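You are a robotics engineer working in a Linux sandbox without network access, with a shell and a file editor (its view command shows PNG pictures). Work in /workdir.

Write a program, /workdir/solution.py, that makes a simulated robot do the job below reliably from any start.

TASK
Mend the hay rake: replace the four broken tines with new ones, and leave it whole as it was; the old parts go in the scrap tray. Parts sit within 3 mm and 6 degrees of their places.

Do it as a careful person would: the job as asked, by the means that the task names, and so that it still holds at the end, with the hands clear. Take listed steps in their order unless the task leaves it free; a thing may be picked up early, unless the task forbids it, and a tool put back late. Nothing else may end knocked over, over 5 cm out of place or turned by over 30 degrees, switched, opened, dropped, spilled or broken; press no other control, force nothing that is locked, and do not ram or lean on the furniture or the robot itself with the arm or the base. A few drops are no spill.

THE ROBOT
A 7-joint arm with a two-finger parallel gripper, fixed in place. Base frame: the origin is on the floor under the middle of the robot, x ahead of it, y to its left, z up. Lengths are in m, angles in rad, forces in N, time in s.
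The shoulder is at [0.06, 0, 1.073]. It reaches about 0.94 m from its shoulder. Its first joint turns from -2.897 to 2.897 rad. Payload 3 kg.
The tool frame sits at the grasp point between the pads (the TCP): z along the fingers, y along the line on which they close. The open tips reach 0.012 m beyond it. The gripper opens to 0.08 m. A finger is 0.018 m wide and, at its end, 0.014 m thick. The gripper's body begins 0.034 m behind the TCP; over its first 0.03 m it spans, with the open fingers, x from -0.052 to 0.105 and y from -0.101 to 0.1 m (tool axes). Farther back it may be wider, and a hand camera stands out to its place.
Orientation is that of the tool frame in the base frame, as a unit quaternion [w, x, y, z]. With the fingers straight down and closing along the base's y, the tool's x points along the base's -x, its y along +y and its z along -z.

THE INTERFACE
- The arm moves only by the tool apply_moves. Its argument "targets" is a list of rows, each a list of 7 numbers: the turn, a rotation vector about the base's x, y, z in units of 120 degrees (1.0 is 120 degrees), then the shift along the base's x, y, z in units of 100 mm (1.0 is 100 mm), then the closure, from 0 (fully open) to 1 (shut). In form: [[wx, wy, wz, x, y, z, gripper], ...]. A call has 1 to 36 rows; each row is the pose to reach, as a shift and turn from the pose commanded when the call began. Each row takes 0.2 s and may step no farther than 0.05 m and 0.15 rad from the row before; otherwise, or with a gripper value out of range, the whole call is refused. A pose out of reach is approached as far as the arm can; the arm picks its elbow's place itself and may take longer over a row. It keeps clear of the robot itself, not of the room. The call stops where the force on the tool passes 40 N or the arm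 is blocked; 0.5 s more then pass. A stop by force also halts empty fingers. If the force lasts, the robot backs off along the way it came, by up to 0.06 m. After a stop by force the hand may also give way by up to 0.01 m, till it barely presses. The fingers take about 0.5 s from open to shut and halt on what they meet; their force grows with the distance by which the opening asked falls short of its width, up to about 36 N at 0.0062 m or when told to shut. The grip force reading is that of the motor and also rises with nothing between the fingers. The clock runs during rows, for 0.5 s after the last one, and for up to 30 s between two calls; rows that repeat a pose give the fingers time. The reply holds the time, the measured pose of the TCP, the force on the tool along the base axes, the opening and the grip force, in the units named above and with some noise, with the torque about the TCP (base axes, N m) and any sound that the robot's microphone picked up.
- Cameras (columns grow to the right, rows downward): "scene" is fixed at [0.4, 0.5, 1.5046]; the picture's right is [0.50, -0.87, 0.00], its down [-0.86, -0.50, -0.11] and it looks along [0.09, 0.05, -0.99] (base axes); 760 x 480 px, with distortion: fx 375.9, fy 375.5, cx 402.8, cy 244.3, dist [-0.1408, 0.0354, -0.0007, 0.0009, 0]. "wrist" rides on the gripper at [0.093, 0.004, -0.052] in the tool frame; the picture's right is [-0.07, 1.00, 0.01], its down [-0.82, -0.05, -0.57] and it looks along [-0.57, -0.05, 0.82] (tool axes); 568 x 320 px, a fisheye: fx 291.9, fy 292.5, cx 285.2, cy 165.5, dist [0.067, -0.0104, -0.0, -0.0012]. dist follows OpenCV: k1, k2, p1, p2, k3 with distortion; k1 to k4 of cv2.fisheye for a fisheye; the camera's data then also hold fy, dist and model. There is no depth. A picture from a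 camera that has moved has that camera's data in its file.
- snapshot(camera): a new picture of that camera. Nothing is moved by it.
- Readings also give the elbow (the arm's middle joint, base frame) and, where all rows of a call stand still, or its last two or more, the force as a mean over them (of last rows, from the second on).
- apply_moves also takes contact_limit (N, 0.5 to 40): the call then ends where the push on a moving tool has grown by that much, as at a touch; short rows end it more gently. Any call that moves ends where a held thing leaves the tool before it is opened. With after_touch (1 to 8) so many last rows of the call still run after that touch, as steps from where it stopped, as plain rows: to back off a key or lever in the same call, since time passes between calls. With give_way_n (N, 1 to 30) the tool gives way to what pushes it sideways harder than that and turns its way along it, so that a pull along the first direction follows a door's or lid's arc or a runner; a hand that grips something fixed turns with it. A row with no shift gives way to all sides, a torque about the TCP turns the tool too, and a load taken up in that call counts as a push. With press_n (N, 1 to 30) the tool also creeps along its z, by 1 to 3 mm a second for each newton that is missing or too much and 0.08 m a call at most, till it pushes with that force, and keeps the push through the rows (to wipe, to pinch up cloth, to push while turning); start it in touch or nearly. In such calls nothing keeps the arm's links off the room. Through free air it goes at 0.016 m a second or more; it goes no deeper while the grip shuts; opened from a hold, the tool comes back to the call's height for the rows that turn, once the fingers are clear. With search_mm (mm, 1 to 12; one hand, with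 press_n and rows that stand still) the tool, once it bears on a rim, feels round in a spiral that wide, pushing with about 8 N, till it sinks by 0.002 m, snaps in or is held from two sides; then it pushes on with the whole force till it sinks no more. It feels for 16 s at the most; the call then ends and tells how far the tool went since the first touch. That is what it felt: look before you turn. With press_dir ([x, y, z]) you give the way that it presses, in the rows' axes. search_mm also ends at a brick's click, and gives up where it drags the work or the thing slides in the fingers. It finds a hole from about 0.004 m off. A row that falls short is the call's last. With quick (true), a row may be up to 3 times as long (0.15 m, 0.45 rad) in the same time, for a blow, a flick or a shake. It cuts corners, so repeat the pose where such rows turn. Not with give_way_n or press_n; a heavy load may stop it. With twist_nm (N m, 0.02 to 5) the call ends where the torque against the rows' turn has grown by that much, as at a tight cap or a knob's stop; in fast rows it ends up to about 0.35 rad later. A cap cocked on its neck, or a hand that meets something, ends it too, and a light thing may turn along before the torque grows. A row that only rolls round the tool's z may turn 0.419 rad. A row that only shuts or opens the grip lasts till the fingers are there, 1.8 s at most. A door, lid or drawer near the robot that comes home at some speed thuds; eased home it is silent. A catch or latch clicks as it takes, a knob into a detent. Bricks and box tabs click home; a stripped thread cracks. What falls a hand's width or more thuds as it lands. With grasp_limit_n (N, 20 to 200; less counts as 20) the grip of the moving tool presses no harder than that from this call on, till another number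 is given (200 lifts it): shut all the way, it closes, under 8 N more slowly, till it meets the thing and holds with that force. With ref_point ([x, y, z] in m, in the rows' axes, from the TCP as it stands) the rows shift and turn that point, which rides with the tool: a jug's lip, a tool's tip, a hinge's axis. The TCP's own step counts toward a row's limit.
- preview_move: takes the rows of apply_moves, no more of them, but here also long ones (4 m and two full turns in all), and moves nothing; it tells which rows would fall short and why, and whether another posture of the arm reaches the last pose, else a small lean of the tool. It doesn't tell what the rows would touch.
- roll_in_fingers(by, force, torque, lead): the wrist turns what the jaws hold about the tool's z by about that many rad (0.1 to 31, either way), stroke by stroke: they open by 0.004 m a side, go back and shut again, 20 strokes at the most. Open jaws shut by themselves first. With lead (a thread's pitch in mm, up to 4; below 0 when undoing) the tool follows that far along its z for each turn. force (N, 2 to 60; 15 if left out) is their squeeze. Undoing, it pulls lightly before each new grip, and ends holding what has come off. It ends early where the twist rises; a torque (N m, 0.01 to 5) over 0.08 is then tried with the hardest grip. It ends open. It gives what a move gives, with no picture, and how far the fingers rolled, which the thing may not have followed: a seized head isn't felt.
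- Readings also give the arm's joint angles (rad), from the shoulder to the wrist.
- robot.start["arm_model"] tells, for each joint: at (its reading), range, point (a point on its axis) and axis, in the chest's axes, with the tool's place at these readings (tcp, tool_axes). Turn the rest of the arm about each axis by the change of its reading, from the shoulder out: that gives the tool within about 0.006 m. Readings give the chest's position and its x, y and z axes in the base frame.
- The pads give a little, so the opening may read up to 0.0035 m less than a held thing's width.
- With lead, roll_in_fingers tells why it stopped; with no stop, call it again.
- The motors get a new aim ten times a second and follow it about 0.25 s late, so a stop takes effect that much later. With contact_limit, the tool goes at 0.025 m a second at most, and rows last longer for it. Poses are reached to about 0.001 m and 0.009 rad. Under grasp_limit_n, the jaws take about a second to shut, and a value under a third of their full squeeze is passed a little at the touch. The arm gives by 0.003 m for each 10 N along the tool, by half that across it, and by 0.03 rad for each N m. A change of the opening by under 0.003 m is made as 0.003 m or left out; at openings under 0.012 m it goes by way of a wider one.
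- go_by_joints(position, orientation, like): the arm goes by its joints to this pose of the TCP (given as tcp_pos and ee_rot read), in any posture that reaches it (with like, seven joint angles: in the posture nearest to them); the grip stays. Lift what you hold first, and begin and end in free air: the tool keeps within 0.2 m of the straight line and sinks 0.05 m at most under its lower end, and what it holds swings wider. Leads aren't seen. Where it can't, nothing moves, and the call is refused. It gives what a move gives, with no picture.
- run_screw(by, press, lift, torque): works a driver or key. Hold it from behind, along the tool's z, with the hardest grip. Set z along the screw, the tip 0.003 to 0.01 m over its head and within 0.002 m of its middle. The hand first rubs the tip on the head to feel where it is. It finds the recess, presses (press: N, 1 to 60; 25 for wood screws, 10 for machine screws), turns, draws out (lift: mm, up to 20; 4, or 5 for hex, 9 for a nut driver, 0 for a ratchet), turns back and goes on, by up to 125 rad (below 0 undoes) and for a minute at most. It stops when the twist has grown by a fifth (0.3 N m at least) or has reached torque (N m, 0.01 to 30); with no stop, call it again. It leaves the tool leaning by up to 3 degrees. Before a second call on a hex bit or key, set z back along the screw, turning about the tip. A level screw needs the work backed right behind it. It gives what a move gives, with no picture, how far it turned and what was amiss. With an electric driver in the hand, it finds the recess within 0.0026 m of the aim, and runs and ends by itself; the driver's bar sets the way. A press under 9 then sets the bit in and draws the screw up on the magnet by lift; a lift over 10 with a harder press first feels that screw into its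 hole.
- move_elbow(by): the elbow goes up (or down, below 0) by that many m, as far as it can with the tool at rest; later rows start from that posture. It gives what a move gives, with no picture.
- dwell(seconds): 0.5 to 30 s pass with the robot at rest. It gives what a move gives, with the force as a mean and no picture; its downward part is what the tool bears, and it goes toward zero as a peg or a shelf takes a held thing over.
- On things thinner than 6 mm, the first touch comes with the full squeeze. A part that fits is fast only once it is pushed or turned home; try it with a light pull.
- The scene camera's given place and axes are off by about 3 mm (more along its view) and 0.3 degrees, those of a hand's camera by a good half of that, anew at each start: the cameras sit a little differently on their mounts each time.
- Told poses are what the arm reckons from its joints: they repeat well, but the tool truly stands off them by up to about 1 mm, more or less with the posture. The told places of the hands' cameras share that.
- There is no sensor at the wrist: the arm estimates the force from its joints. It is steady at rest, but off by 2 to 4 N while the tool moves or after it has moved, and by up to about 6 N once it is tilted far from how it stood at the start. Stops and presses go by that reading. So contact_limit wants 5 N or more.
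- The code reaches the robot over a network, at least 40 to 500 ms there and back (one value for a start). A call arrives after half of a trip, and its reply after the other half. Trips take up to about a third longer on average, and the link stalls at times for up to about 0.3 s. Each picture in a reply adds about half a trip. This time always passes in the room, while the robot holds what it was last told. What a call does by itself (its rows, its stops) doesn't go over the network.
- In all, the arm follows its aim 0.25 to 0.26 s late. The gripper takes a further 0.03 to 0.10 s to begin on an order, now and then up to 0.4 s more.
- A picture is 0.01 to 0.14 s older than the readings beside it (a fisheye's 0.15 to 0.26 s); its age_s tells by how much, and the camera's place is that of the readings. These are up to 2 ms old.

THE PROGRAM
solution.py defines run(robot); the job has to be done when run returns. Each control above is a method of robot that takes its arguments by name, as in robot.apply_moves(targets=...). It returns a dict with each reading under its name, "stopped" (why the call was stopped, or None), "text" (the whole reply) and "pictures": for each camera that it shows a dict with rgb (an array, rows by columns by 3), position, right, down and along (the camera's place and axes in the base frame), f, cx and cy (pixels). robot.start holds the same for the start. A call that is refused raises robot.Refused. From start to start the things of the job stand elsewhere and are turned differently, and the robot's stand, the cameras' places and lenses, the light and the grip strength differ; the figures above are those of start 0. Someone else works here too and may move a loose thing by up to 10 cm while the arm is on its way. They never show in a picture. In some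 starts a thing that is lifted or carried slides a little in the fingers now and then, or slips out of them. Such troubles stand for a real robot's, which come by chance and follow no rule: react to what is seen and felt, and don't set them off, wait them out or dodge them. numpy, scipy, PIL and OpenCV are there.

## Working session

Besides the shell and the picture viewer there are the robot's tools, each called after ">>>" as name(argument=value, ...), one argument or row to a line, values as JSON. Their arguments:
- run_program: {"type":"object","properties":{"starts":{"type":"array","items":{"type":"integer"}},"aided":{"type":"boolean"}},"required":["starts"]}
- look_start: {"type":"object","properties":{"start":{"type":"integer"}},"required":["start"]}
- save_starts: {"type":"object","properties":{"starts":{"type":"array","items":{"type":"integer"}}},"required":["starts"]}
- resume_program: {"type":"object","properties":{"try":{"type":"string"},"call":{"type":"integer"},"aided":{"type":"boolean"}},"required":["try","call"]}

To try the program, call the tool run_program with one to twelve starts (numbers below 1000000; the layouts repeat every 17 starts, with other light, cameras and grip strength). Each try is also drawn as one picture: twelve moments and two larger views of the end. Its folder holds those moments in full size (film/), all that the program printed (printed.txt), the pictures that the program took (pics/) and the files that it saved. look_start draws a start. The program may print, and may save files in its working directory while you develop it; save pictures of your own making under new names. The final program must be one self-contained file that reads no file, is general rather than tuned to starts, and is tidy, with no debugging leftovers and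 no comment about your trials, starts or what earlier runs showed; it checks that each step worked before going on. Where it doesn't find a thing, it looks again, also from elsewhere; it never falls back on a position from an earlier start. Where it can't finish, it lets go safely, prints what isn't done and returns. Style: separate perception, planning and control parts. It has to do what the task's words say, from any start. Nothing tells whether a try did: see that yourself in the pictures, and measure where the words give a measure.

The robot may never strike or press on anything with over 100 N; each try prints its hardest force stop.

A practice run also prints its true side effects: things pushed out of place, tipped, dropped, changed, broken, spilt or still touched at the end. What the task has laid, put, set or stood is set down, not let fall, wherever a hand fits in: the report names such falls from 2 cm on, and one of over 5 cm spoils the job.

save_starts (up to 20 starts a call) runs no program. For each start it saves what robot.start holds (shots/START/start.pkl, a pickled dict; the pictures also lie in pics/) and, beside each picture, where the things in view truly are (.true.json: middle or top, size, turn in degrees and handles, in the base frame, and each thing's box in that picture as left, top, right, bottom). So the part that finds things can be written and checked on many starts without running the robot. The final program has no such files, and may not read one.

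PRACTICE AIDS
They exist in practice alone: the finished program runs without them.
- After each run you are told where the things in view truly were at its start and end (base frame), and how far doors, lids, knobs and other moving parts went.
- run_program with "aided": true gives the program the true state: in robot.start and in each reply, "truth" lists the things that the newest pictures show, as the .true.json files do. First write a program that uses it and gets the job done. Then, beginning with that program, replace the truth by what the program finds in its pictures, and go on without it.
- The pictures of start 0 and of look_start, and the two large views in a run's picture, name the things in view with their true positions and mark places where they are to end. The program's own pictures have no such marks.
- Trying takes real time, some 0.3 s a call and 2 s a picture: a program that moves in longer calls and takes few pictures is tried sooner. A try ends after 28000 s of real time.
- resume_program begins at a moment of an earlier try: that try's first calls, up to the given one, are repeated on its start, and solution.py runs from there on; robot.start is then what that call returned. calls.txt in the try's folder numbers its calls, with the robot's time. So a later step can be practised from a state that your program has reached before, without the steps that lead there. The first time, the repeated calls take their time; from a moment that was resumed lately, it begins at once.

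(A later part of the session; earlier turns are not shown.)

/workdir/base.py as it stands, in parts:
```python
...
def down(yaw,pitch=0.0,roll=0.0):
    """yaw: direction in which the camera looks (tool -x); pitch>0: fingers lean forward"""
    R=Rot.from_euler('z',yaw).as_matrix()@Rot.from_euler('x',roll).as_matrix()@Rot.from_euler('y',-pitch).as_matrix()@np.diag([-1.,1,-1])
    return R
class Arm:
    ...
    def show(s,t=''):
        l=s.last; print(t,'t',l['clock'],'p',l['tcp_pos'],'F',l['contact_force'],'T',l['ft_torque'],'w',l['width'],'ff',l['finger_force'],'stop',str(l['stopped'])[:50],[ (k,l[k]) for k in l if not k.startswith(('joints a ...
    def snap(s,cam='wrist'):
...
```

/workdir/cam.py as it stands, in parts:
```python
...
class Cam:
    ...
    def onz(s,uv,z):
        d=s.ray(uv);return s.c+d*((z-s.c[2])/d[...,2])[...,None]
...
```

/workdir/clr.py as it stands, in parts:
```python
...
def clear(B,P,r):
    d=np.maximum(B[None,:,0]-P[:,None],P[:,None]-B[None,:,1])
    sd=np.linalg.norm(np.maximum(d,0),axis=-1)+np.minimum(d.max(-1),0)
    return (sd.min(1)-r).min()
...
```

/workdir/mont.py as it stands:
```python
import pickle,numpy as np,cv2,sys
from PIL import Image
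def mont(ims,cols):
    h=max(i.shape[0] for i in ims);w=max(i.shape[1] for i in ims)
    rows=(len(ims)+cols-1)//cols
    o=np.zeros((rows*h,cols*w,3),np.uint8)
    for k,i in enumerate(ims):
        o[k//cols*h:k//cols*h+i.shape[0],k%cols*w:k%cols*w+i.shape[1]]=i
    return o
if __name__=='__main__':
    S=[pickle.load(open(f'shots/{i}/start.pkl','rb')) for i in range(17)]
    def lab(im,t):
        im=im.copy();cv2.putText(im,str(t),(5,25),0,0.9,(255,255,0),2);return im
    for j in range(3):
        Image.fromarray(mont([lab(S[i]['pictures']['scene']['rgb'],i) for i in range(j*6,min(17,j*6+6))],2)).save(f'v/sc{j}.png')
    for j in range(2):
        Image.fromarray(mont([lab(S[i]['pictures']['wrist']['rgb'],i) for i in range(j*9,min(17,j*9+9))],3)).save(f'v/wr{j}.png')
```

View /workdir/v/a.png

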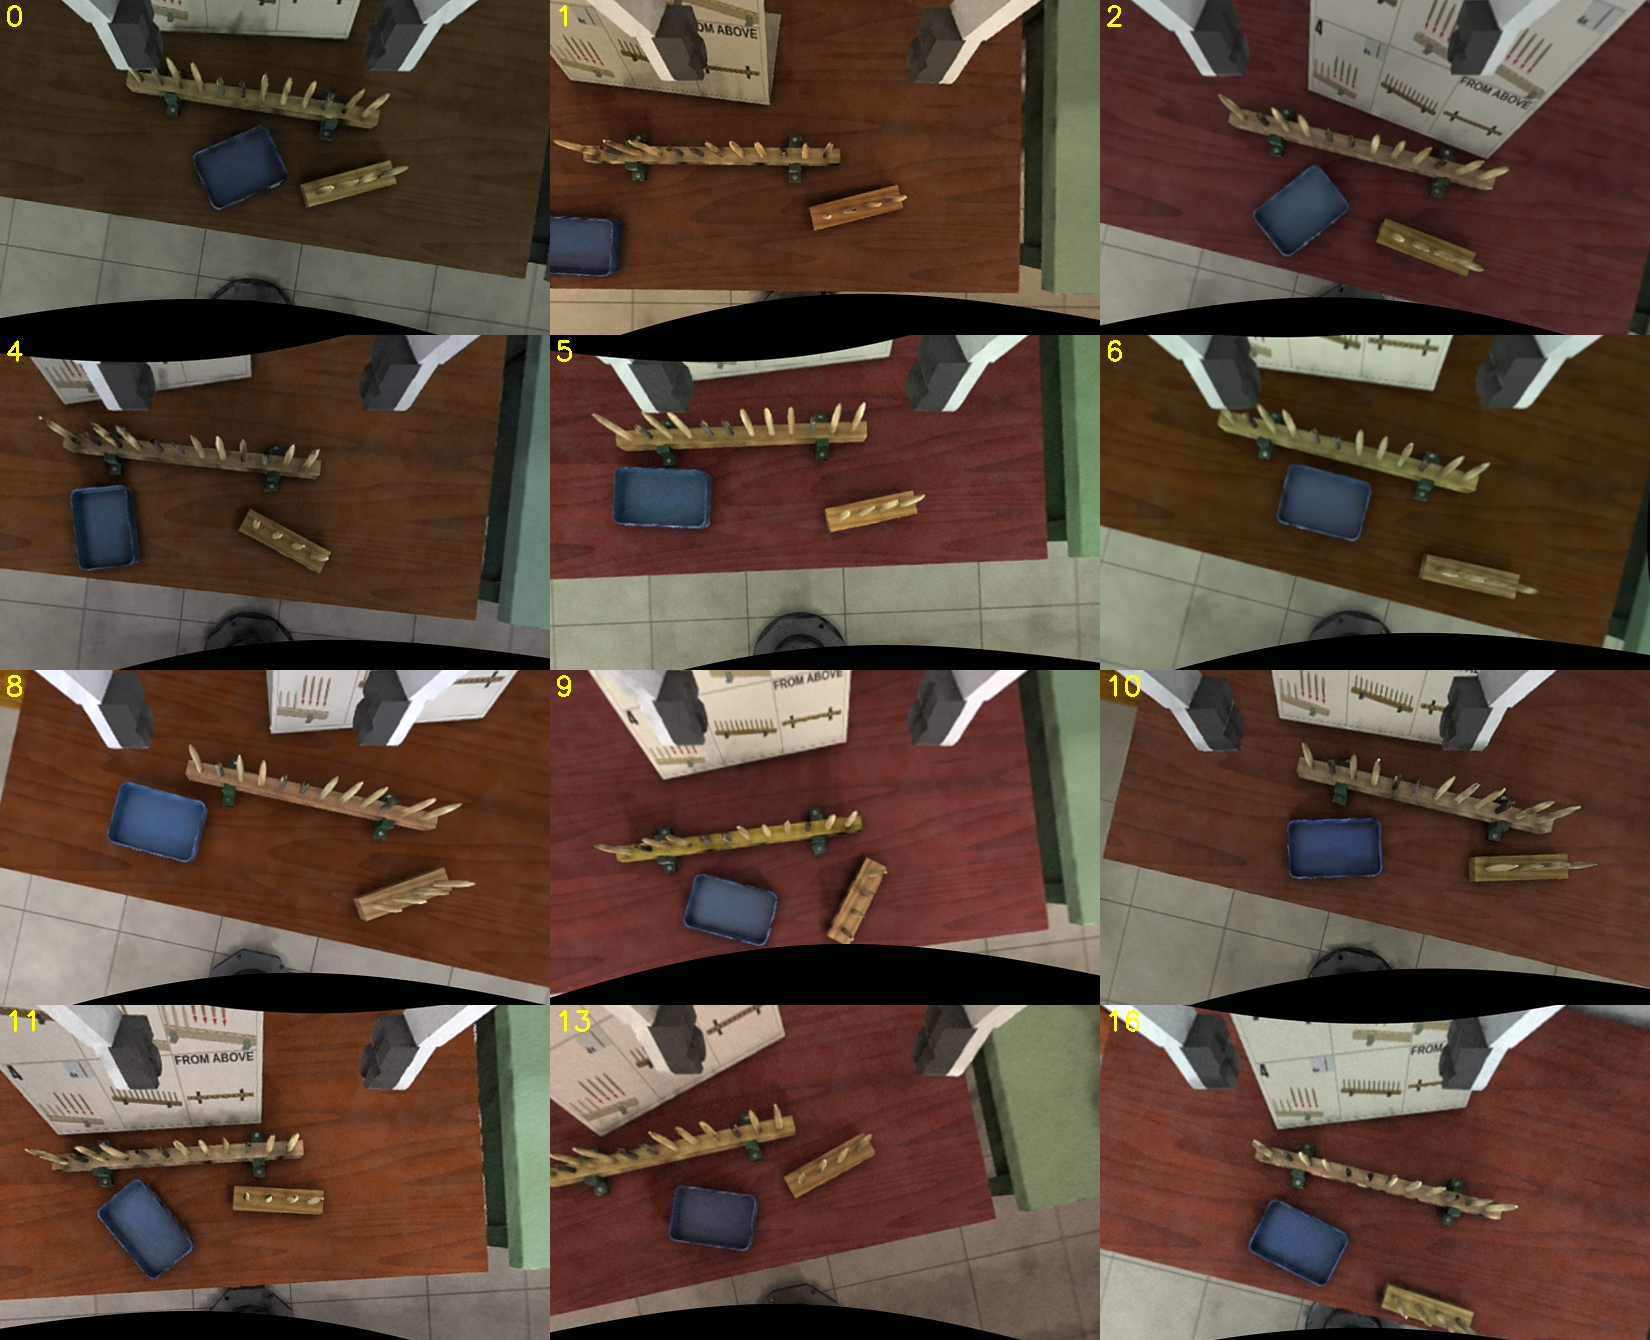

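```bash
cd /workdir; mkdir -p src; cat > src/a_head.py <<'E'
"""Mend the hay rake: pull the broken tines, lay them in the scrap tray, press new ones in.

The file has four parts: perception (pictures -> places), planning (places -> poses of the
hand), control (poses -> calls of the robot) and the job, which strings them together.
"""
from dataclasses import dataclass, replace

import cv2
import numpy as np
from scipy.ndimage import gaussian_filter1d, uniform_filter1d
from scipy.optimize import least_squares
from scipy.spatial.transform import Rotation

# Sizes of the parts (m) for a rake whose seats are PITCH apart; all scale with the measured pitch.
SEATS, PITCH = 12, 0.040
SPARES, SPARE_PITCH = 4, 0.0428
BAR_SIZE = (0.510, 0.030, 0.036)
BLOCK_SIZE = (0.180, 0.042, 0.024)
TINE_LENGTH, TINE_RADIUS = 0.1005, 0.006
TENON_LENGTH, TENON_RADIUS = 0.016, 0.0044
STUB_LENGTH, STUB_SOLID = 0.062, 0.050      # with and without its splinters
SPARE_FOOT = 0.0068                         # a spare's foot over the table
TRAY_FLOOR, TRAY_RIM = 0.004, 0.030
LEAFLET_HEIGHT, LEAFLET_LEAN = 0.26, np.radians(22)
BENCH_HEIGHT = 0.745                        # where the search begins; the true height is measured

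UP = np.array([0.0, 0.0, 1.0])


class Trouble(Exception):
    """A step did not work."""


class Slipped(Trouble):
    """The held part has left the fingers."""


def unit(v):
    return v / np.linalg.norm(v, axis=-1, keepdims=True)


def heading(angle):
    return np.array([np.cos(angle), np.sin(angle), 0.0])


def bearing(v):
    return np.arctan2(v[1], v[0])


def wrap(angle):
    return (angle + np.pi) % (2 * np.pi) - np.pi


def at_height(point, z):
    return np.array([point[0], point[1], z])


def tine_radius(height, scale):
    """Radius of a whole tine at these heights over its foot."""
    stations = [0, TENON_LENGTH, TENON_LENGTH + 0.001, 0.074, 0.088, TINE_LENGTH]
    radii = [TENON_RADIUS, TENON_RADIUS, TINE_RADIUS, 0.0057, 0.0045, 0.0017]
    return scale * np.interp(np.asarray(height) / scale, stations, radii)


@dataclass
class Pose:
    """A place and attitude of the tool in the base frame."""
    p: np.ndarray
    R: np.ndarray

    def shifted(self, by):
        return Pose(self.p + by, self.R)

    def to_base(self, points):
        return points @ self.R.T + self.p

    def to_tool(self, points):
        return (points - self.p) @ self.R


@dataclass
class Row:
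    """A row of upright seats; `centre` is its middle at the level of the tines' feet."""
    centre: np.ndarray
    angle: float
    pitch: float
    count: int

    @property
    def along(self):
        return heading(self.angle)

    @property
    def across(self):
        return heading(self.angle + np.pi / 2)

    def seat(self, i):
        return self.centre + (i - (self.count - 1) / 2) * self.pitch * self.along


E
cat > src/b_perc.py <<'E'
# ======================================================================================
# Perception
# ======================================================================================

class View:
    """A picture of the wrist camera (a fisheye), taken with the tool at `pose`.

    `mount` is the error of the camera's told place, as a shift and a turn in the tool frame.
    All views share that array, so a calibration corrects them all.
    """

    def __init__(self, picture, pose, opening, mount):
        self.pose, self.mount = pose, mount
        self.told_place = np.array(picture["position"], float)
        self.told_axes = np.array([picture["right"], picture["down"], picture["along"]], float)
        self.focal = np.array([picture["f"], picture["fy"]])
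        self.middle = np.array([picture["cx"], picture["cy"]])
        self.lens = np.r_[np.array(picture["dist"], float)[::-1], 1.0]
        self.rgb = cv2.GaussianBlur(np.asarray(picture["rgb"], np.float32), (0, 0), 0.6)
        self.free = self._mask_hand(opening)

    @property
    def place(self):
        return self.told_place + self.pose.R @ self.mount[:3]

    @property
    def axes(self):
        return self.told_axes @ cv2.Rodrigues(self.pose.R @ self.mount[3:])[0].T

    def project(self, points):
        q = (np.asarray(points) - self.place) @ self.axes.T
        r = np.hypot(q[..., 0], q[..., 1]) + 1e-12
        angle = np.minimum(np.arctan2(r, q[..., 2]), 1.4)
        bent = angle * np.polyval(self.lens, angle ** 2)
        return q[..., :2] * (bent / r)[..., None] * self.focal + self.middle

    def ray(self, pixels):
        m = (np.asarray(pixels, float) - self.middle) / self.focal
        angle = bent = np.linalg.norm(m, axis=-1, keepdims=True) + 1e-12
        for _ in range(8):
            angle = bent / np.polyval(self.lens, angle ** 2)
        return np.concatenate([m * np.sin(angle) / bent, np.cos(angle)], -1) @ self.axes

    def on_level(self, pixels, z):
        d = self.ray(pixels)
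        return self.place + d * (z - self.place[2]) / np.minimum(d[..., 2:], -1e-3)

    def sample(self, points):
        """Colours at a 2-D array of points, and which of them the picture shows."""
        uv = self.project(points).astype(np.float32)
        colours = cv2.remap(self.rgb, uv, None, cv2.INTER_LINEAR, borderMode=cv2.BORDER_REPLICATE)
        return colours, cv2.remap(self.free, uv, None, cv2.INTER_NEAREST) > 0

    def _mask_hand(self, opening):
        free = np.ones(self.rgb.shape[:2], np.uint8)
        for low, high in finger_boxes(opening) + [PALM]:
            ticks = np.linspace(np.subtract(low, 0.002), np.add(high, 0.002), 5)
            grid = np.stack(np.meshgrid(*ticks.T), -1)
            for j in range(4):
                outline = self.project(self.pose.to_base(grid[j:j + 2].reshape(-1, 3)))
                cv2.fillConvexPoly(free, cv2.convexHull(outline.astype(np.int32)), 0)
        return free


def tones(rgb):
    """Log brightness and two colour contrasts: differences in them don't depend on exposure."""
    r, g, b = np.moveaxis(np.log(rgb + 12.0), -1, 0)
    return np.stack([g, 2 * (r - g), 2 * (g - b)], -1)


def level_grid(centre, angle, half_length, half_width, step):
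    """Level points round `centre`; the columns run along `angle`."""
    s = np.arange(-half_length, half_length + step / 2, step)
    t = np.arange(-half_width, half_width + step / 2, step)
    return centre + s[None, :, None] * heading(angle) + t[:, None, None] * heading(angle + np.pi / 2)


def peak(positions, scores):
    """Place (between the samples) and height of the highest score."""
    i = int(np.argmax(scores))
    if 0 < i < len(scores) - 1:
        a, b, c = scores[i - 1:i + 2]
        return positions[i] + (positions[1] - positions[0]) * (a - c) / (2 * (a - 2 * b + c) - 1e-12), b
    return positions[i], scores[i]


def find_plank(view, size, z, allowed=None):
    """The best match of a pale wooden plank on the darker table: (score, centre, angle)."""
    step, half = 0.004, 0.56
    middle = at_height(view.place, z)
    piece = size[0] / 5
    best = (0.0, middle, 0.0)
    for angle in np.radians(np.arange(0, 180, 1.5)):
        grid = level_grid(middle, angle, half, half, step)
        rgb, seen = view.sample(grid)
        wood = np.log(np.maximum(np.minimum(rgb[..., 0], rgb[..., 1]) - 0.5 * rgb[..., 2], 0) + 10)
        if allowed is not None:
            seen &= allowed(grid)

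        def patch(image, length, width):
            return cv2.blur(image, (int(length / step) | 1, int(width / step) | 1))

        def beside(image, along, across):
            return np.roll(image, (-round(across / step), -round(along / step)), (0, 1))

        inner = patch(np.where(seen, wood, 0), piece, 0.7 * size[1])
        side = patch(wood, piece, 0.012)
        gap = size[1] / 2 + 0.018
        ridge = np.minimum(inner - np.maximum(beside(side, 0, gap), beside(side, 0, -gap)), 0.6)
        pieces = np.stack([beside(ridge, k * piece, 0) for k in range(-2, 3)])
        end = patch(wood, 0.02, 0.7 * size[1])
        ends = sum(np.clip(beside(end, sign * (size[0] / 2 - 0.014), 0)
                           - beside(end, sign * (size[0] / 2 + 0.014), 0), -0.6, 0.6) for sign in (1, -1))
        score = 0.4 * pieces.mean(0) + 0.4 * pieces.min(0) + 0.1 * ends
        score[np.linalg.norm(grid - middle, axis=-1) > half - size[0] / 2 - 0.03] = 0
        spot = np.unravel_index(np.argmax(score), score.shape)
        if score[spot] > best[0]:
            best = (float(score[spot]), grid[spot], angle)
    score, centre, angle = best
    return score, centre, angle if heading(angle + np.pi / 2) @ centre > 0 else angle - np.pi


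def rod_match(view, foot, axis, heights, radii, reach):
    """How well a rod's two outlines show, for sideways shifts of the rod of up to `reach`.

    Returns (sideways direction, shifts, scores from 0 to 1), or None if too little is in view.
    """
    step = 0.0002
    spine = foot + heights[:, None] * axis
    side = unit(np.cross(axis, foot - view.place))
    n, margin = round(reach / step), round(0.009 / step)
    rgb, seen = view.sample(spine[:, None] + np.arange(-n - margin, n + margin + 1)[:, None] * step * side)
    rows = seen[:, n:n + 2 * margin + 1].all(1)
    pixels = view.project(spine[rows])
    if rows.mean() < 0.4 or np.linalg.norm(pixels[-1] - pixels[0]) < 8:
        return None
    pixel = np.linalg.norm(spine.mean(0) - view.place) / view.focal[0] / step
    slope = gaussian_filter1d(uniform_filter1d(tones(rgb), 5, axis=0), 0.6 * pixel, axis=1, order=1)
    edge = np.linalg.norm(slope, axis=-1) * pixel * seen
    edge = (edge / (edge + 0.12))[rows]
    columns = margin + np.arange(2 * n + 1)
    width = np.round(radii[rows] / step).astype(int)[:, None]
    left, right = (np.take_along_axis(edge, columns + sign * width, 1) for sign in (-1, 1))
    return side, np.arange(-n, n + 1) * step, np.sqrt(left * right).mean(0)


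def tine_match(view, foot, scale, reach, span=(0.030, 0.090), axis=UP):
    heights = np.linspace(*span, 40) * scale
    return rod_match(view, foot, axis, heights, tine_radius(heights, scale), reach)


def match_row(views, row, scale, seats, turn, stretch):
    """Shifts, turns and stretches a roughly known row till its tines lie on the outlines seen."""
    shifts = np.arange(-0.018, 0.0181, 0.001)
    lever = (row.count - 1) / 2 * row.pitch
    turns = np.linspace(-turn, turn, 2 * round(turn * lever / 0.001) + 1)
    stretches = np.linspace(-stretch, stretch, 2 * round(stretch * lever / 0.001) + 1)
    ds, dt, da, dk = np.meshgrid(shifts, shifts, turns, stretches, indexing="ij", sparse=True)
    total = np.zeros((len(shifts), len(shifts), len(turns), len(stretches)))
    for view in views:
        for i in seats:
            match = tine_match(view, row.seat(i), scale, 0.035)
            if match:
                side, offsets, scores = match
                arm = (row.seat(i) - row.centre) @ row.along
                sideways = (ds + arm * dk) * (side @ row.along) + (dt + arm * da) * (side @ row.across)
                total += np.interp(sideways, offsets, gaussian_filter1d(scores ** 2, 5))
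    a, b, c, d = np.unravel_index(np.argmax(total), total.shape)
    return Row(row.centre + shifts[a] * row.along + shifts[b] * row.across,
               row.angle + turns[c], row.pitch * (1 + stretches[d]), row.count)


def tine_evidence(views, foot, scale):
    """How clearly the upper half of a whole tine shows over this seat (0 to 1), or None."""
    matches = [tine_match(view, foot, scale, 0.002, span=(0.066, 0.092)) for view in views]
    scores = [match[2].max() for match in matches if match]
    return float(np.mean(scores)) if scores else None


def tip_match(view, foot, scale, reach):
    """How well a tine's end shows if it is raised by up to `reach`: (rises, scores), or None."""
    step = 0.0004
    rises = np.arange(-reach, reach, step)
    away = unit(at_height(foot - view.place, 0))
    far_edge = foot + TINE_LENGTH * scale * UP + tine_radius(TINE_LENGTH, 1) * away
    across = np.linspace(-0.001, 0.001, 5)[:, None] * np.cross(UP, away)
    rgb, seen = view.sample(far_edge + rises[:, None, None] * UP + across)
    pixel = 1 / np.linalg.norm(view.project(far_edge + step * UP) - view.project(far_edge))
    if not seen.all() or pixel * step > 0.0015:
        return None
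    slope = gaussian_filter1d(tones(rgb).mean(1), 0.6 * pixel, axis=0, order=1)
    edge = np.linalg.norm(slope, axis=-1) * pixel
    return rises, edge / (edge + 0.12)


def fit_rake(views, rough, mount):
    """Fits the rake's row of seats and the camera's mount (in place) to the views together."""
    rake = match_row(views, rough, 1.0, range(SEATS), turn=0.04, stretch=0.06)
    scale = rake.pitch / PITCH
    tips = [tip_match(view, rake.seat(i), scale, 0.022) for view in views for i in range(SEATS)]
    tips = [tip for tip in tips if tip]
    if not tips:
        return None
    rise, _ = peak(tips[0][0], gaussian_filter1d(sum(scores ** 2 for _, scores in tips), 3))
    rake = replace(rake, centre=rake.centre + rise * UP)

    for reach in (0.004, 0.002):
        scale = rake.pitch / PITCH
        sightings = []
        for i in range(SEATS):
            if (tine_evidence(views, rake.seat(i), scale) or 0) < TINE_SEEN:
                continue
            for view in views:
                foot = rake.seat(i)
                match = tine_match(view, foot, scale, reach)
                if match and match[2].max() > 0.3:
                    foot = foot + peak(*match[1:])[0] * match[0]
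                    sightings.append((view, i, False, view.project(foot + 0.06 * UP)))
                    tip = tip_match(view, foot, scale, 2 * reach)
                    if tip and tip[1].max() > 0.4:
                        top = foot + (TINE_LENGTH * scale + peak(*tip)[0]) * UP
                        sightings.append((view, i, True, view.project(top)))
        if len(sightings) < 20:
            return None

        def misses(x):
            row = Row(x[:3], x[3], x[4], SEATS)
            mount[:] = x[5:]
            errors = []
            for view, i, is_tip, pixel in sightings:
                ray = view.ray(pixel)
                normal = unit(np.cross(UP, ray))
                top = row.seat(i) + TINE_LENGTH * row.pitch / PITCH * UP - view.place
                errors.append(top @ np.cross(ray, normal) / 0.0005 if is_tip else top @ normal / 0.00025)
            return np.r_[errors, mount[:3] / 0.0015, mount[3:] / 0.003]

        fit = least_squares(misses, np.r_[rake.centre, rake.angle, rake.pitch, mount],
                            loss="soft_l1", x_scale=0.001)
        rake = Row(fit.x[:3], fit.x[3], fit.x[4], SEATS)
        errors = misses(fit.x)
    fit_rake.dbg = (errors[:-6], np.array([s[2] for s in sightings]))  #DBG
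    return rake if np.median(np.abs(errors)) < 2 else None


TINE_SEEN = 0.3
E
cat > src/c_plan.py <<'E'
PALM = ((-0.019, -0.101, -0.050), (0.019, 0.101, -0.034))
def finger_boxes(opening):
    slices = [(-0.006, 0.012, 0.0, 0.0165, 0.009), (-0.012, -0.006, 0.003, 0.021, 0.0095),
              (-0.018, -0.012, 0.003, 0.024, 0.010), (-0.034, -0.018, 0.003, 0.026, 0.0105)]
    boxes = []
    for z0, z1, inner, outer, half in slices:
        boxes.append(((-half, opening / 2 + inner, z0), (half, opening / 2 + outer, z1)))
        boxes.append(((-half, -opening / 2 - outer, z0), (half, -opening / 2 - inner, z1)))
    return boxes
E
cat > t1.py <<'E'
import pickle,time,sys
exec(open('src/a_head.py').read()+open('src/b_perc.py').read()+open('src/c_plan.py').read())
np.set_printoptions(precision=2,suppress=True,linewidth=200)
ST=[0,1,2,4,5,6,8,9,10,11,13,16]
def load(s):
    L=pickle.load(open(f'runs/008_start{s}/log.pkl','rb'));T=L[0]['T'];mount=np.zeros(6);V={}
    for l in L: V.setdefault(l['tag'],[]).append(View(l['pic'],Pose(l['p'],l['R']),l['w'],mount))
    foot=[t for t in T if t['name']=='broken tine'][0]['foot_top_z'][0]
    R=[t for t in T if 'tine' in t['name'] and abs(t['foot_top_z'][0]-foot)<0.002]
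    rk=np.array(sorted([t['centre'] for t in R]))
    new=np.array(sorted([t['centre'] for t in T if t['name']=='tine' and abs(t['foot_top_z'][0]-foot)>0.005]))
    k=np.polyfit(np.arange(12)-5.5,rk[:,:2],1);pit=np.linalg.norm(k[0]);sc=pit/PITCH
    w=[t for t in R if t['name']=='tine'][0];z=(w['centre'][2]+np.sum(w['foot_top_z']))/3-TINE_LENGTH*sc/2
    rake=Row(at_height(k[1],z),bearing(k[0]),pit,12)
    k=np.polyfit(np.arange(4)-1.5,new[:,:2],1)
    blk=Row(at_height(k[1],new[0,2]-TINE_LENGTH*sc/2),bearing(k[0]),np.linalg.norm(k[0]),4)
    return V,mount,rake,blk,sc
def rel(c,row): return np.array([(c-row.centre)@row.along,(c-row.centre)@row.across,(c-row.centre)[2]])*1000
if __name__=='__main__':
  for s in ST:
    V,mount,rake,blk,sc=load(s);t=time.time()
    r=[find_plank(v,BAR_SIZE,0.77) for v in V['survey']]
    al=lambda g:(np.abs((g-rake.centre)@rake.across)>0.03)|(np.abs((g-rake.centre)@rake.along)>0.27)
    b=[find_plank(v,BLOCK_SIZE,0.76,al) for v in V['survey']]
    print(s,'bar',*['%.2f %s %.0f|'%(x[0],rel(x[1],rake)[:2].round(),np.degrees(wrap(x[2]-rake.angle))) for x in r],'blk',*['%.2f %s %.0f|'%(x[0],rel(x[1],blk)[:2].round(),np.degrees(wrap(x[2]-blk.angle))) for x in b],'%.1f'%(time.time()-t))
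    x=max(r,key=lambda x:x[0]);t=time.time()
    f=fit_rake(V['rake'],Row(at_height(x[1],0.765),x[2],PITCH,12),mount)
    if f is None: print('   FAIL');continue
    e,tp=fit_rake.dbg
    print('   ',rel(f.centre,rake),'%.2f %.3f'%(wrap(f.angle-rake.angle)*220,(f.pitch-rake.pitch)*5500),mount*1000,len(e),'%.2f %.2f'%(e[~tp].std()*.25,e[tp].std()*.5),'%.1f'%(time.time()-t),'sp %.4f %.4f'%(blk.pitch/sc,(rake.centre[2]-blk.centre[2])/sc))
    print('   ',np.array([tine_evidence(V['rake'],f.seat(i),sc) or -1 for i in range(12)]))
E
python3 t1.py
```

```text
0 bar 0.17 [386. -85.] 18| 0.27 [27. -5.] 3| 0.13 [-139. -175.] 85| blk 0.60 [ 8. -3.] -7| 0.57 [ 7. -5.] -8| 0.15 [-83. -33.] 31| 6.1
    [40.28 -0.07  2.26] 0.17 -0.298 [-1.07  0.44 -0.01 -1.45 -3.25 -6.18] 41 0.10 0.62 1.2 sp 0.0426 0.0134
    [0.14 0.78 0.78 0.15 0.15 0.79 0.78 0.77 0.15 0.76 0.77 0.14]
1 bar 0.15 [432. -28.] 24| 0.56 [-4.  2.] 0| 0.48 [8. 9.] 0| blk 0.60 [-5.  1.] -2| 0.56 [5. 6.] 1| 0.52 [11. -5.] -7| 5.2
    [0.65 0.16 0.6 ] -0.29 0.123 [-1.7   0.66  0.    0.63 -3.47 -1.91] 45 0.06 0.68 1.3 sp 0.0428 0.0140
    [0.75 0.19 0.77 0.77 0.18 0.19 0.78 0.76 0.78 0.17 0.77 0.75]
2 bar 0.34 [74.  2.] -1| 0.57 [ 4. -5.] 1| 0.12 [-210.    1.] 1| blk 0.60 [-5. -8.] -7| 0.60 [11. -0.] 6| 0.19 [-70.   9.] -4| 5.3
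    [-1.18 -0.86  0.74] 0.03 0.025 [-2.33  2.16  0.02  1.15 -2.66 -0.53] 49 0.11 0.63 1.4 sp 0.0429 0.0129
    [0.77 0.13 0.77 0.76 0.22 0.14 0.68 0.67 0.67 0.14 0.75 0.71]
4 bar 0.12 [413. -85.] -25| 0.30 [-3.  4.] 0| 0.11 [-124.   -4.] 3| blk 0.50 [2. 6.] 1| 0.58 [4. 5.] 4| 0.27 [ 8. -8.] -0| 5.1
    [-0.28  0.5   2.99] -0.02 0.079 [-0.65  0.53  0.13  1.07 -4.4  -0.58] 41 0.08 0.55 1.0 sp 0.0427 0.0129
    [0.75 0.21 0.73 0.74 0.18 0.21 0.77 0.75 0.75 0.19 0.75 0.74]
5 bar 0.16 [ 399. -136.] 10| 0.58 [-4.  3.] 1| 0.14 [-191. -178.] 97| blk 0.60 [-2. -5.] -9| 0.60 [-5. -3.] -10| 0.56 [-21.  -4.] -9| 5.4
    [-0.4  -0.29  2.56] 0.15 -0.005 [-2.76 -0.59  0.04  0.02 -1.17  0.8 ] 44 0.07 0.44 1.2 sp 0.0430 0.0133
    [0.78 0.21 0.79 0.79 0.22 0.26 0.8  0.79 0.78 0.21 0.79 0.8 ]
6 bar 0.20 [235.   3.] -1| 0.37 [21. -4.] 2| 0.12 [-365. -151.] 5| blk 0.58 [3. 2.] 0| 0.55 [-2.  6.] 0| 0.10 [-508.   55.] 5| 5.3
    [-0.36 -0.35  2.71] -0.04 -0.081 [-1.59  3.63 -0.04 -2.1  -0.43 -2.25] 43 0.08 0.31 1.3 sp 0.0429 0.0135
    [0.76 0.18 0.76 0.76 0.18 0.14 0.77 0.76 0.76 0.15 0.77 0.77]
8 bar 0.29 [62.  8.] -1| 0.46 [ 2. 10.] 1| 0.10 [-137. -161.] 70| blk 0.60 [1. 2.] -8| 0.56 [ 6. -8.] -5| 0.12 [-582.  349.] -35| 5.4
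    [-0.77  0.19  1.08] 0.35 -0.176 [ 0.37 -0.6   0.02 -2.58 -1.26  1.6 ] 46 0.08 0.30 1.1 sp 0.0429 0.0136
    [0.8  0.18 0.8  0.8  0.18 0.2  0.81 0.8  0.8  0.16 0.81 0.81]
9 bar 0.21 [241.  -2.] -1| 0.60 [0. 1.] 0| 0.60 [4. 1.] -1| blk 0.54 [ 4. -6.] 7| 0.60 [ 3. -4.] -8| 0.15 [214. 280.] -53| 5.3
    [0.24 0.3  3.76] -0.13 0.115 [-1.17  1.56 -0.04  0.63 -3.71  1.11] 43 0.12 0.54 1.2 sp 0.0429 0.0133
    [0.76 0.16 0.76 0.76 0.16 0.15 0.77 0.76 0.76 0.15 0.76 0.76]
10 bar 0.31 [ 15. -10.] 1| 0.47 [ 5. -1.] -2| 0.07 [-512. -160.] 3| blk 0.60 [ 4. -2.] -7| 0.57 [ 2. -1.] 7| 0.11 [-508.  -92.] 67| 5.3
    [ 0.18 -0.23 -0.  ] -0.09 -0.061 [-1.02 -0.04  0.05  0.21 -0.53 -2.68] 45 0.09 0.68 1.0 sp 0.0428 0.0138
    [0.76 0.19 0.75 0.73 0.18 0.16 0.78 0.78 0.77 0.16 0.76 0.77]
11 bar 0.14 [ 219. -108.] -9| 0.50 [ 0. -1.] 1| 0.40 [12.  6.] -0| blk 0.58 [-3. -5.] 5| 0.60 [4. 0.] -4| 0.51 [ 5. -1.] -4| 5.1
    [ 0.03  0.06 -0.64] -0.02 -0.096 [-3.28  0.34 -0.   -1.54 -1.54 -0.27] 47 0.11 0.86 1.3 sp 0.0431 0.0133
    [0.74 0.28 0.67 0.68 0.24 0.3  0.68 0.68 0.69 0.27 0.75 0.78]
13 bar 0.12 [465. -72.] 9| 0.51 [ 6. -3.] 1| 0.60 [-2.  2.] -2| blk 0.53 [4. 9.] -3| 0.60 [6. 1.] -9| 0.58 [ 5. -0.] 8| 5.3
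    [0.08 0.13 3.28] -0.30 0.052 [ 0.44 -0.61  0.15 -0.03 -0.67 -1.34] 52 0.27 0.52 1.1 sp 0.0429 0.0137
    [0.76 0.25 0.77 0.73 0.25 0.33 0.78 0.77 0.77 0.25 0.77 0.77]
16 bar 0.53 [ 7. -7.] 0| 0.60 [ 2. -2.] -1| 0.18 [-158.    5.] 0| blk 0.60 [ 2. -7.] -6| 0.45 [-8. -4.] -7| 0.35 [-287.  -80.] 3| 5.2
    [0.08 0.17 1.33] -0.04 -0.204 [-1.46 -0.38  0.12 -0.32 -1.77 -0.83] 44 0.11 0.66 1.3 sp 0.0429 0.0140
    [0.73 0.23 0.65 0.7  0.22 0.21 0.76 0.77 0.76 0.21 0.76 0.77]
```

```bash
cd /workdir; python3 - <<'E'
import re
s=open('src/b_perc.py').read()
s=s.replace("ridge = np.minimum(inner - np.maximum(beside(side, 0, gap), beside(side, 0, -gap)), 0.6)","ridge = np.tanh(inner - np.maximum(beside(side, 0, gap), beside(side, 0, -gap)))")
s=s.replace("""sum(np.clip(beside(end, sign * (size[0] / 2 - 0.014), 0)
                           - beside(end, sign * (size[0] / 2 + 0.014), 0), -0.6, 0.6) for sign in (1, -1))""","""sum(np.tanh(beside(end, sign * (size[0] / 2 - 0.014), 0)
                           - beside(end, sign * (size[0] / 2 + 0.014), 0)) for sign in (1, -1))""")
s=s.replace("gap = size[1] / 2 + 0.018","gap = size[1] / 2 + 0.015")
s=s.replace("\n\nTINE_SEEN = 0.3\n","")
s=s.replace("class View:","TINE_SEEN = 0.48    # outline score from which a tine counts as there\n\n\nclass View:",1)
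s+='''

@dataclass
class Tray:
    """`centre` is on the table; the long sides run along `angle`."""
    centre: np.ndarray
    angle: float
    length: float
    width: float

    def holds(self, point, margin=0.0):
        d = point - self.centre
        return ((np.abs(d @ heading(self.angle)) < self.length / 2 + margin)
                & (np.abs(d @ heading(self.angle + np.pi / 2)) < self.width / 2 + margin))


def is_blue(rgb):
    return (rgb[..., 2] > 1.25 * rgb[..., 0] + 3) & (rgb[..., 2] > 1.08 * rgb[..., 1])


def find_tray(view, table):
    """The blue tray, or None. The second value tells whether all of its rim is in view."""
    step = 0.002
    grid = level_grid(at_height(view.place, table + TRAY_RIM), 0.0, 0.6, 0.6, step)
    rgb, seen = view.sample(grid)
    blue = cv2.morphologyEx((is_blue(rgb) & seen).astype(np.uint8), cv2.MORPH_OPEN, np.ones((2, 2)))
    blue = cv2.morphologyEx(blue, cv2.MORPH_CLOSE, np.ones((9, 9)))
    outlines = cv2.findContours(blue, cv2.RETR_EXTERNAL, cv2.CHAIN_APPROX_NONE)[0]
    for outline in sorted(outlines, key=cv2.contourArea, reverse=True)[:3]:
        columns, rows = outline[:, 0].T
        corners = cv2.boxPoints(cv2.minAreaRect(grid[rows, columns, :2].astype(np.float32)))
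        short, long = sorted((corners[1] - corners[0], corners[2] - corners[1]), key=np.linalg.norm)
        tray = Tray(at_height(corners.mean(0), table), bearing(long), np.linalg.norm(long), np.linalg.norm(short))
        if 0.07 < tray.width < 0.20 and 0.10 < tray.length < 0.27:
            return tray, bool(cv2.erode(seen.astype(np.uint8), np.ones((5, 5)))[rows, columns].mean() > 0.88)
    return None, False


def find_leaflet(view, rake, table):
    """The two ends of the leaflet's lower edge behind the rake, left one first, or None."""
    step = 0.003
    grid = level_grid(at_height(rake.centre, table) + 0.175 * rake.across, rake.angle, 0.42, 0.15, step)
    rgb, seen = view.sample(grid)
    front, front_seen = view.sample(level_grid(at_height(rake.centre, table) - 0.04 * rake.across,
                                               rake.angle, 0.25, 0.01, step))
    if not front_seen.any():
        return None
    darkest = rgb.min(-1)
    paper = seen & (darkest > np.median(front[front_seen].min(-1)) + 30) & (darkest > 0.5 * rgb.max(-1))
    paper = cv2.morphologyEx(paper.astype(np.uint8), cv2.MORPH_CLOSE, np.ones((4, 4)))
    paper = cv2.morphologyEx(paper, cv2.MORPH_OPEN, np.ones((7, 7)))
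    outlines = cv2.findContours(paper, cv2.RETR_EXTERNAL, cv2.CHAIN_APPROX_NONE)[0]
    edges = []
    for outline in outlines:
        corners = cv2.approxPolyDP(cv2.convexHull(outline), 3, True)[:, 0]
        for a, b in zip(corners, np.roll(corners, -1, 0)):
            if b[0] - a[0] > max(0.1 / step, abs(b[1] - a[1])):
                edges.append((b[0] - a[0], grid[a[1], a[0]], grid[b[1], b[0]]))
    return max(edges, key=lambda edge: edge[0])[1:] if edges else None
'''
open('src/b_perc.py','w').write(s)
E
cat > t2.py <<'E'
from t1 import *
import cam as cm
for s,tl,tr,br,tab in ((8,(575,242),(747,279),(698,411),.748),(15,(461,82),(574,117),(522,214),.738)):
    C=cm.Cam(pickle.load(open(f'shots/{s}/start.pkl','rb'))['pictures']['scene']);B=C.onz(np.array(br,float),tab)
    for h in (.24,.255,.27):
        a,b=C.onz(np.array(tl,float),tab+h),C.onz(np.array(tr,float),tab+h);u=unit(b-a);d=b-B
        print(s,h,'w %.3f along %.3f back %.3f'%(np.linalg.norm(b-a),d@u,d@np.cross(UP,u)))
for s in ST:
    V,mount,rake,blk,sc=load(s);tab=rake.centre[2]-0.02*sc
    o=[]
    for v in V['survey']:
        t,w=find_tray(v,tab)
        o.append('-' if t is None else '%s %.0f %.0f %.0f %d d%.2f'%(rel(t.centre,rake)[:2].round(),np.degrees(t.angle)%180,t.length*1000,t.width*1000,w,np.linalg.norm((t.centre-v.place)[:2])))
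    e=[find_leaflet(v,rake,tab) for v in V['survey'][1:2]]
    print(s,' | '.join(o),[None if x is None else np.r_[rel(x[0],rake)[:2],rel(x[1],rake)[:2]].round().tolist() for x in e])
E
python3 t2.py
```

```text
8 0.24 w 0.454 along 0.026 back 0.308
8 0.255 w 0.435 along 0.022 back 0.254
8 0.27 w 0.417 along 0.019 back 0.200
15 0.24 w 0.392 along -0.017 back 0.183
15 0.255 w 0.376 along -0.004 back 0.141
15 0.27 w 0.360 along 0.009 back 0.098
0 [   5. -137.] 159 164 130 1 d0.34 | [   1. -135.] 158 161 123 1 d0.09 | [  -3. -137.] 159 172 122 1 d0.32 [[-192.0, 133.0, 171.0, 169.0]]
1 - | [-271. -174.] 132 191 106 1 d0.44 | [-275. -174.] 131 175 106 1 d0.16 [[-297.0, 160.0, -147.0, 145.0]]
2 [ -78. -147.] 173 166 121 0 d0.39 | [ -82. -144.] 174 159 109 1 d0.10 | [ -84. -145.] 174 166 111 1 d0.21 [[-129.0, 97.0, 258.0, 52.0]]
4 - | [-157. -157.] 51 161 120 1 d0.29 | [-162. -158.] 51 163 111 1 d0.12 [[-75.0, 151.0, 96.0, 190.0]]
5 [ -90. -136.] 20 127 80 0 d0.51 | [-163. -115.] 132 188 115 1 d0.29 | [-166. -116.] 132 180 118 1 d0.18 [[-78.0, 142.0, 309.0, 169.0]]
6 [ -10. -108.] 120 178 120 1 d0.37 | [ -17. -105.] 121 170 121 1 d0.10 | [ -21. -106.] 121 172 128 1 d0.29 [[-195.0, 142.0, 147.0, 184.0]]
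8 [-268. -113.] 120 186 121 1 d0.49 | [-277. -111.] 120 173 121 1 d0.21 | [-281. -113.] 120 170 131 1 d0.22 [[-102.0, 127.0, 45.0, 163.0]]
9 - | [ -34. -135.] 120 171 109 1 d0.15 | [ -36. -134.] 119 173 110 0 d0.15 [[-42.0, 163.0, 249.0, 184.0]]
10 [-139. -139.] 137 189 119 1 d0.35 | [-146. -138.] 137 183 115 1 d0.08 | [-151. -142.] 137 189 118 1 d0.29 [[-318.0, 103.0, 0.0, 124.0]]
11 [ -47. -110.] 113 205 92 0 d0.47 | [ -68. -139.] 84 175 110 1 d0.20 | [ -72. -138.] 84 175 110 1 d0.10 [[-249.0, 67.0, 171.0, 67.0]]
13 [  64. -143.] 127 171 106 0 d0.45 | [  57. -140.] 126 157 104 1 d0.16 | [  55. -141.] 127 155 108 1 d0.14 [[135.0, 163.0, 276.0, 199.0]]
16 [-116. -152.] 108 182 117 1 d0.39 | [-122. -151.] 108 171 116 1 d0.12 | [-124. -152.] 108 175 117 1 d0.19 [[-228.0, 67.0, 87.0, 178.0]]
```

>>> save_starts(
  starts=[17,34,22,39,56,1705,21,38],
)

```text
shots/17: start.pkl, pics/000_scene.true.json, pics/000_wrist.true.json
shots/34: start.pkl, pics/000_scene.true.json, pics/000_wrist.true.json
shots/22: start.pkl, pics/000_scene.true.json, pics/000_wrist.true.json
shots/39: start.pkl, pics/000_scene.true.json, pics/000_wrist.true.json
shots/56: start.pkl, pics/000_scene.true.json, pics/000_wrist.true.json
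shots/1705: start.pkl, pics/000_scene.true.json, pics/000_wrist.true.json
shots/21: start.pkl, pics/000_scene.true.json, pics/000_wrist.true.json
shots/38: start.pkl, pics/000_scene.true.json, pics/000_wrist.true.json
```

```bash
cd /workdir; python3 -c "
import json,pickle,numpy as np
from mont import *
ims=[]
for i in [0,17,34,5,22,39,56,1705,4,21,38]:
    s=pickle.load(open(f'shots/{i}/start.pkl','rb'))
    T={}
    for c in ('scene','wrist'):
        for t in json.load(open(f'shots/{i}/pics/000_{c}.true.json'))['things']: T[tuple(t['centre'])]=t
    L=sorted([t for t in T.values() if t['name'].endswith('tine')],key=lambda t:(t['foot_top_z'][0],t['centre'][0]))
    print(i,s['tcp_pos'],s['pictures']['scene']['position'],''.join(t['name'][0] for t in L),L[0]['centre'],L[3]['centre'],L[4]['centre'],L[-1]['centre'],[(t['name'],t.get('size'),t.get('tilt')) for t in T.values() if not t['name'].endswith('tine')])
"
cat > clr2.py <<'E'
exec(open('clr.py').read().split("print('   '")[0])
for h in (0.036,0.039):
  print(h,' '.join('%4d'%t for t in range(-20,25,4)))
  for psi in range(40,95,5):
    row=[]
    for th in range(-20,25,4):
        R=down(np.radians(psi),np.radians(th)); tcp=np.array([0,0,h-.007])-.007*R[:,2]
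        row.append(clear(B,(P-tcp)@R,r)*1000)
    print('%5d'%psi,' '.join('%4.0f'%x for x in row))
E
python3 clr2.py
```

```text
0 [0.4561, 0.1812, 1.0166] [0.4    0.5    1.5046] tttttbttbbtttbtt [0.531, 0.344, 0.794] [0.642, 0.282, 0.794] [0.437, 0.743, 0.807] [0.696, 0.39, 0.807] []
17 [0.1398, 0.5092, 1.0267] [ 0.4    -0.5     1.3447] tttttbttbbtttbtt [0.531, 0.344, 0.794] [0.642, 0.282, 0.794] [0.437, 0.743, 0.807] [0.696, 0.39, 0.807] []
34 [-0.0165, 0.5039, 1.0447] [ 0.4    -0.65    1.5047] tttttbttbbtttbtt [0.531, 0.345, 0.794] [0.642, 0.282, 0.794] [0.436, 0.743, 0.807] [0.696, 0.39, 0.807] []
5 [-0.0193, 0.463, 1.0301] [ 0.22  -0.65   1.506] tttttbttbbtttbtt [0.508, 0.395, 0.795] [0.613, 0.326, 0.795] [0.328, 0.79, 0.808] [0.643, 0.499, 0.808] []
22 [0.3767, 0.1676, 1.0132] [0.05  0.65  1.506] tttttbttbbtttbtt [0.508, 0.394, 0.795] [0.613, 0.326, 0.795] [0.328, 0.79, 0.808] [0.643, 0.499, 0.808] []
39 [0.4771, 0.0879, 1.0235] [0.05   0.5    1.5061] tttttbttbbtttbtt [0.508, 0.394, 0.795] [0.613, 0.326, 0.795] [0.328, 0.79, 0.808] [0.643, 0.499, 0.808] []
56 [0.4699, 0.1218, 1.0283] [0.22   0.5    1.5061] tttttbttbbtttbtt [0.508, 0.394, 0.795] [0.613, 0.326, 0.795] [0.328, 0.79, 0.808] [0.643, 0.499, 0.808] []
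1705 [0.1192, 0.5312, 0.9994] [ 0.4    -0.65    1.5061] tttttbttbbtttbtt [0.508, 0.395, 0.795] [0.613, 0.326, 0.795] [0.328, 0.79, 0.808] [0.643, 0.499, 0.808] []
4 [0.4043, 0.2072, 1.0809] [0.22   0.5    1.5042] tttttbttbbtttbtt [0.446, 0.432, 0.794] [0.483, 0.308, 0.794] [0.317, 0.79, 0.807] [0.595, 0.444, 0.807] []
21 [-0.0791, 0.4684, 1.0907] [0.22   0.5    1.5042] tttttbttbbtttbtt [0.446, 0.432, 0.794] [0.483, 0.308, 0.794] [0.317, 0.79, 0.807] [0.595, 0.444, 0.807] []
38 [0.1264, 0.384, 1.0514] [ 0.22   -0.5     1.3442] tttttbttbbtttbtt [0.446, 0.432, 0.794] [0.484, 0.307, 0.794] [0.318, 0.79, 0.807] [0.595, 0.444, 0.807] []
0.036  -20  -16  -12   -8   -4    0    4    8   12   16   20   24
   40  -13  -12   -9   -5   -4    0   -4   -5   -9  -12  -13  -13
   45  -12  -10   -6   -5   -2    2   -2   -5   -6  -10  -12  -13
   50  -11   -8   -7   -4    0    4    0   -4   -7   -8  -11  -13
   55   -9   -9   -6   -2    1    2    2   -2   -6   -9   -9  -12
   60   -9   -8   -4   -2   -1   -1   -0    0   -4   -8   -9  -10
   65   -9   -7   -5   -5   -4   -4   -3   -3   -3   -7   -9  -10
   70  -10   -8   -8   -7   -7   -6   -5   -2   -1   -5  -10   -9
   75  -11  -10  -10  -10   -9   -8   -5   -2   -0   -4   -9  -10
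   80  -14  -13  -13  -12  -11   -8   -5   -3   -4   -4   -8  -10
   85  -16  -16  -15  -13  -11   -8   -6  -11  -13  -14  -14  -14
   90  -18  -17  -15  -13  -11   -8   -6  -10  -15  -20  -23  -24
0.039  -20  -16  -12   -8   -4    0    4    8   12   16   20   24
   40  -12  -12   -8   -5   -2    1   -2   -5   -8  -12  -12  -13
   45  -12   -9   -6   -3   -1    3   -1   -3   -6   -9  -12  -12
   50  -10   -7   -4   -3    1    5    1   -3   -4   -7  -10  -13
   55   -9   -6   -4   -1    2    2    3   -1   -4   -6   -9  -11
   60   -7   -6   -3   -1   -1   -0    0    1   -3   -6   -7  -10
   65   -8   -6   -5   -4   -4   -3   -2    0   -2   -6   -8   -9
   70   -8   -7   -7   -7   -6   -5   -2    1   -1   -5   -8   -9
   75  -10  -10   -9   -9   -7   -5   -2    1    0   -4   -8   -9
   80  -13  -12  -12  -10   -8   -5   -2   -3   -3   -4   -7   -9
   85  -15  -14  -12  -10   -8   -5   -6  -10  -13  -14  -14  -14
   90  -15  -14  -12  -10   -8   -5   -5  -10  -14  -19  -23  -24
```

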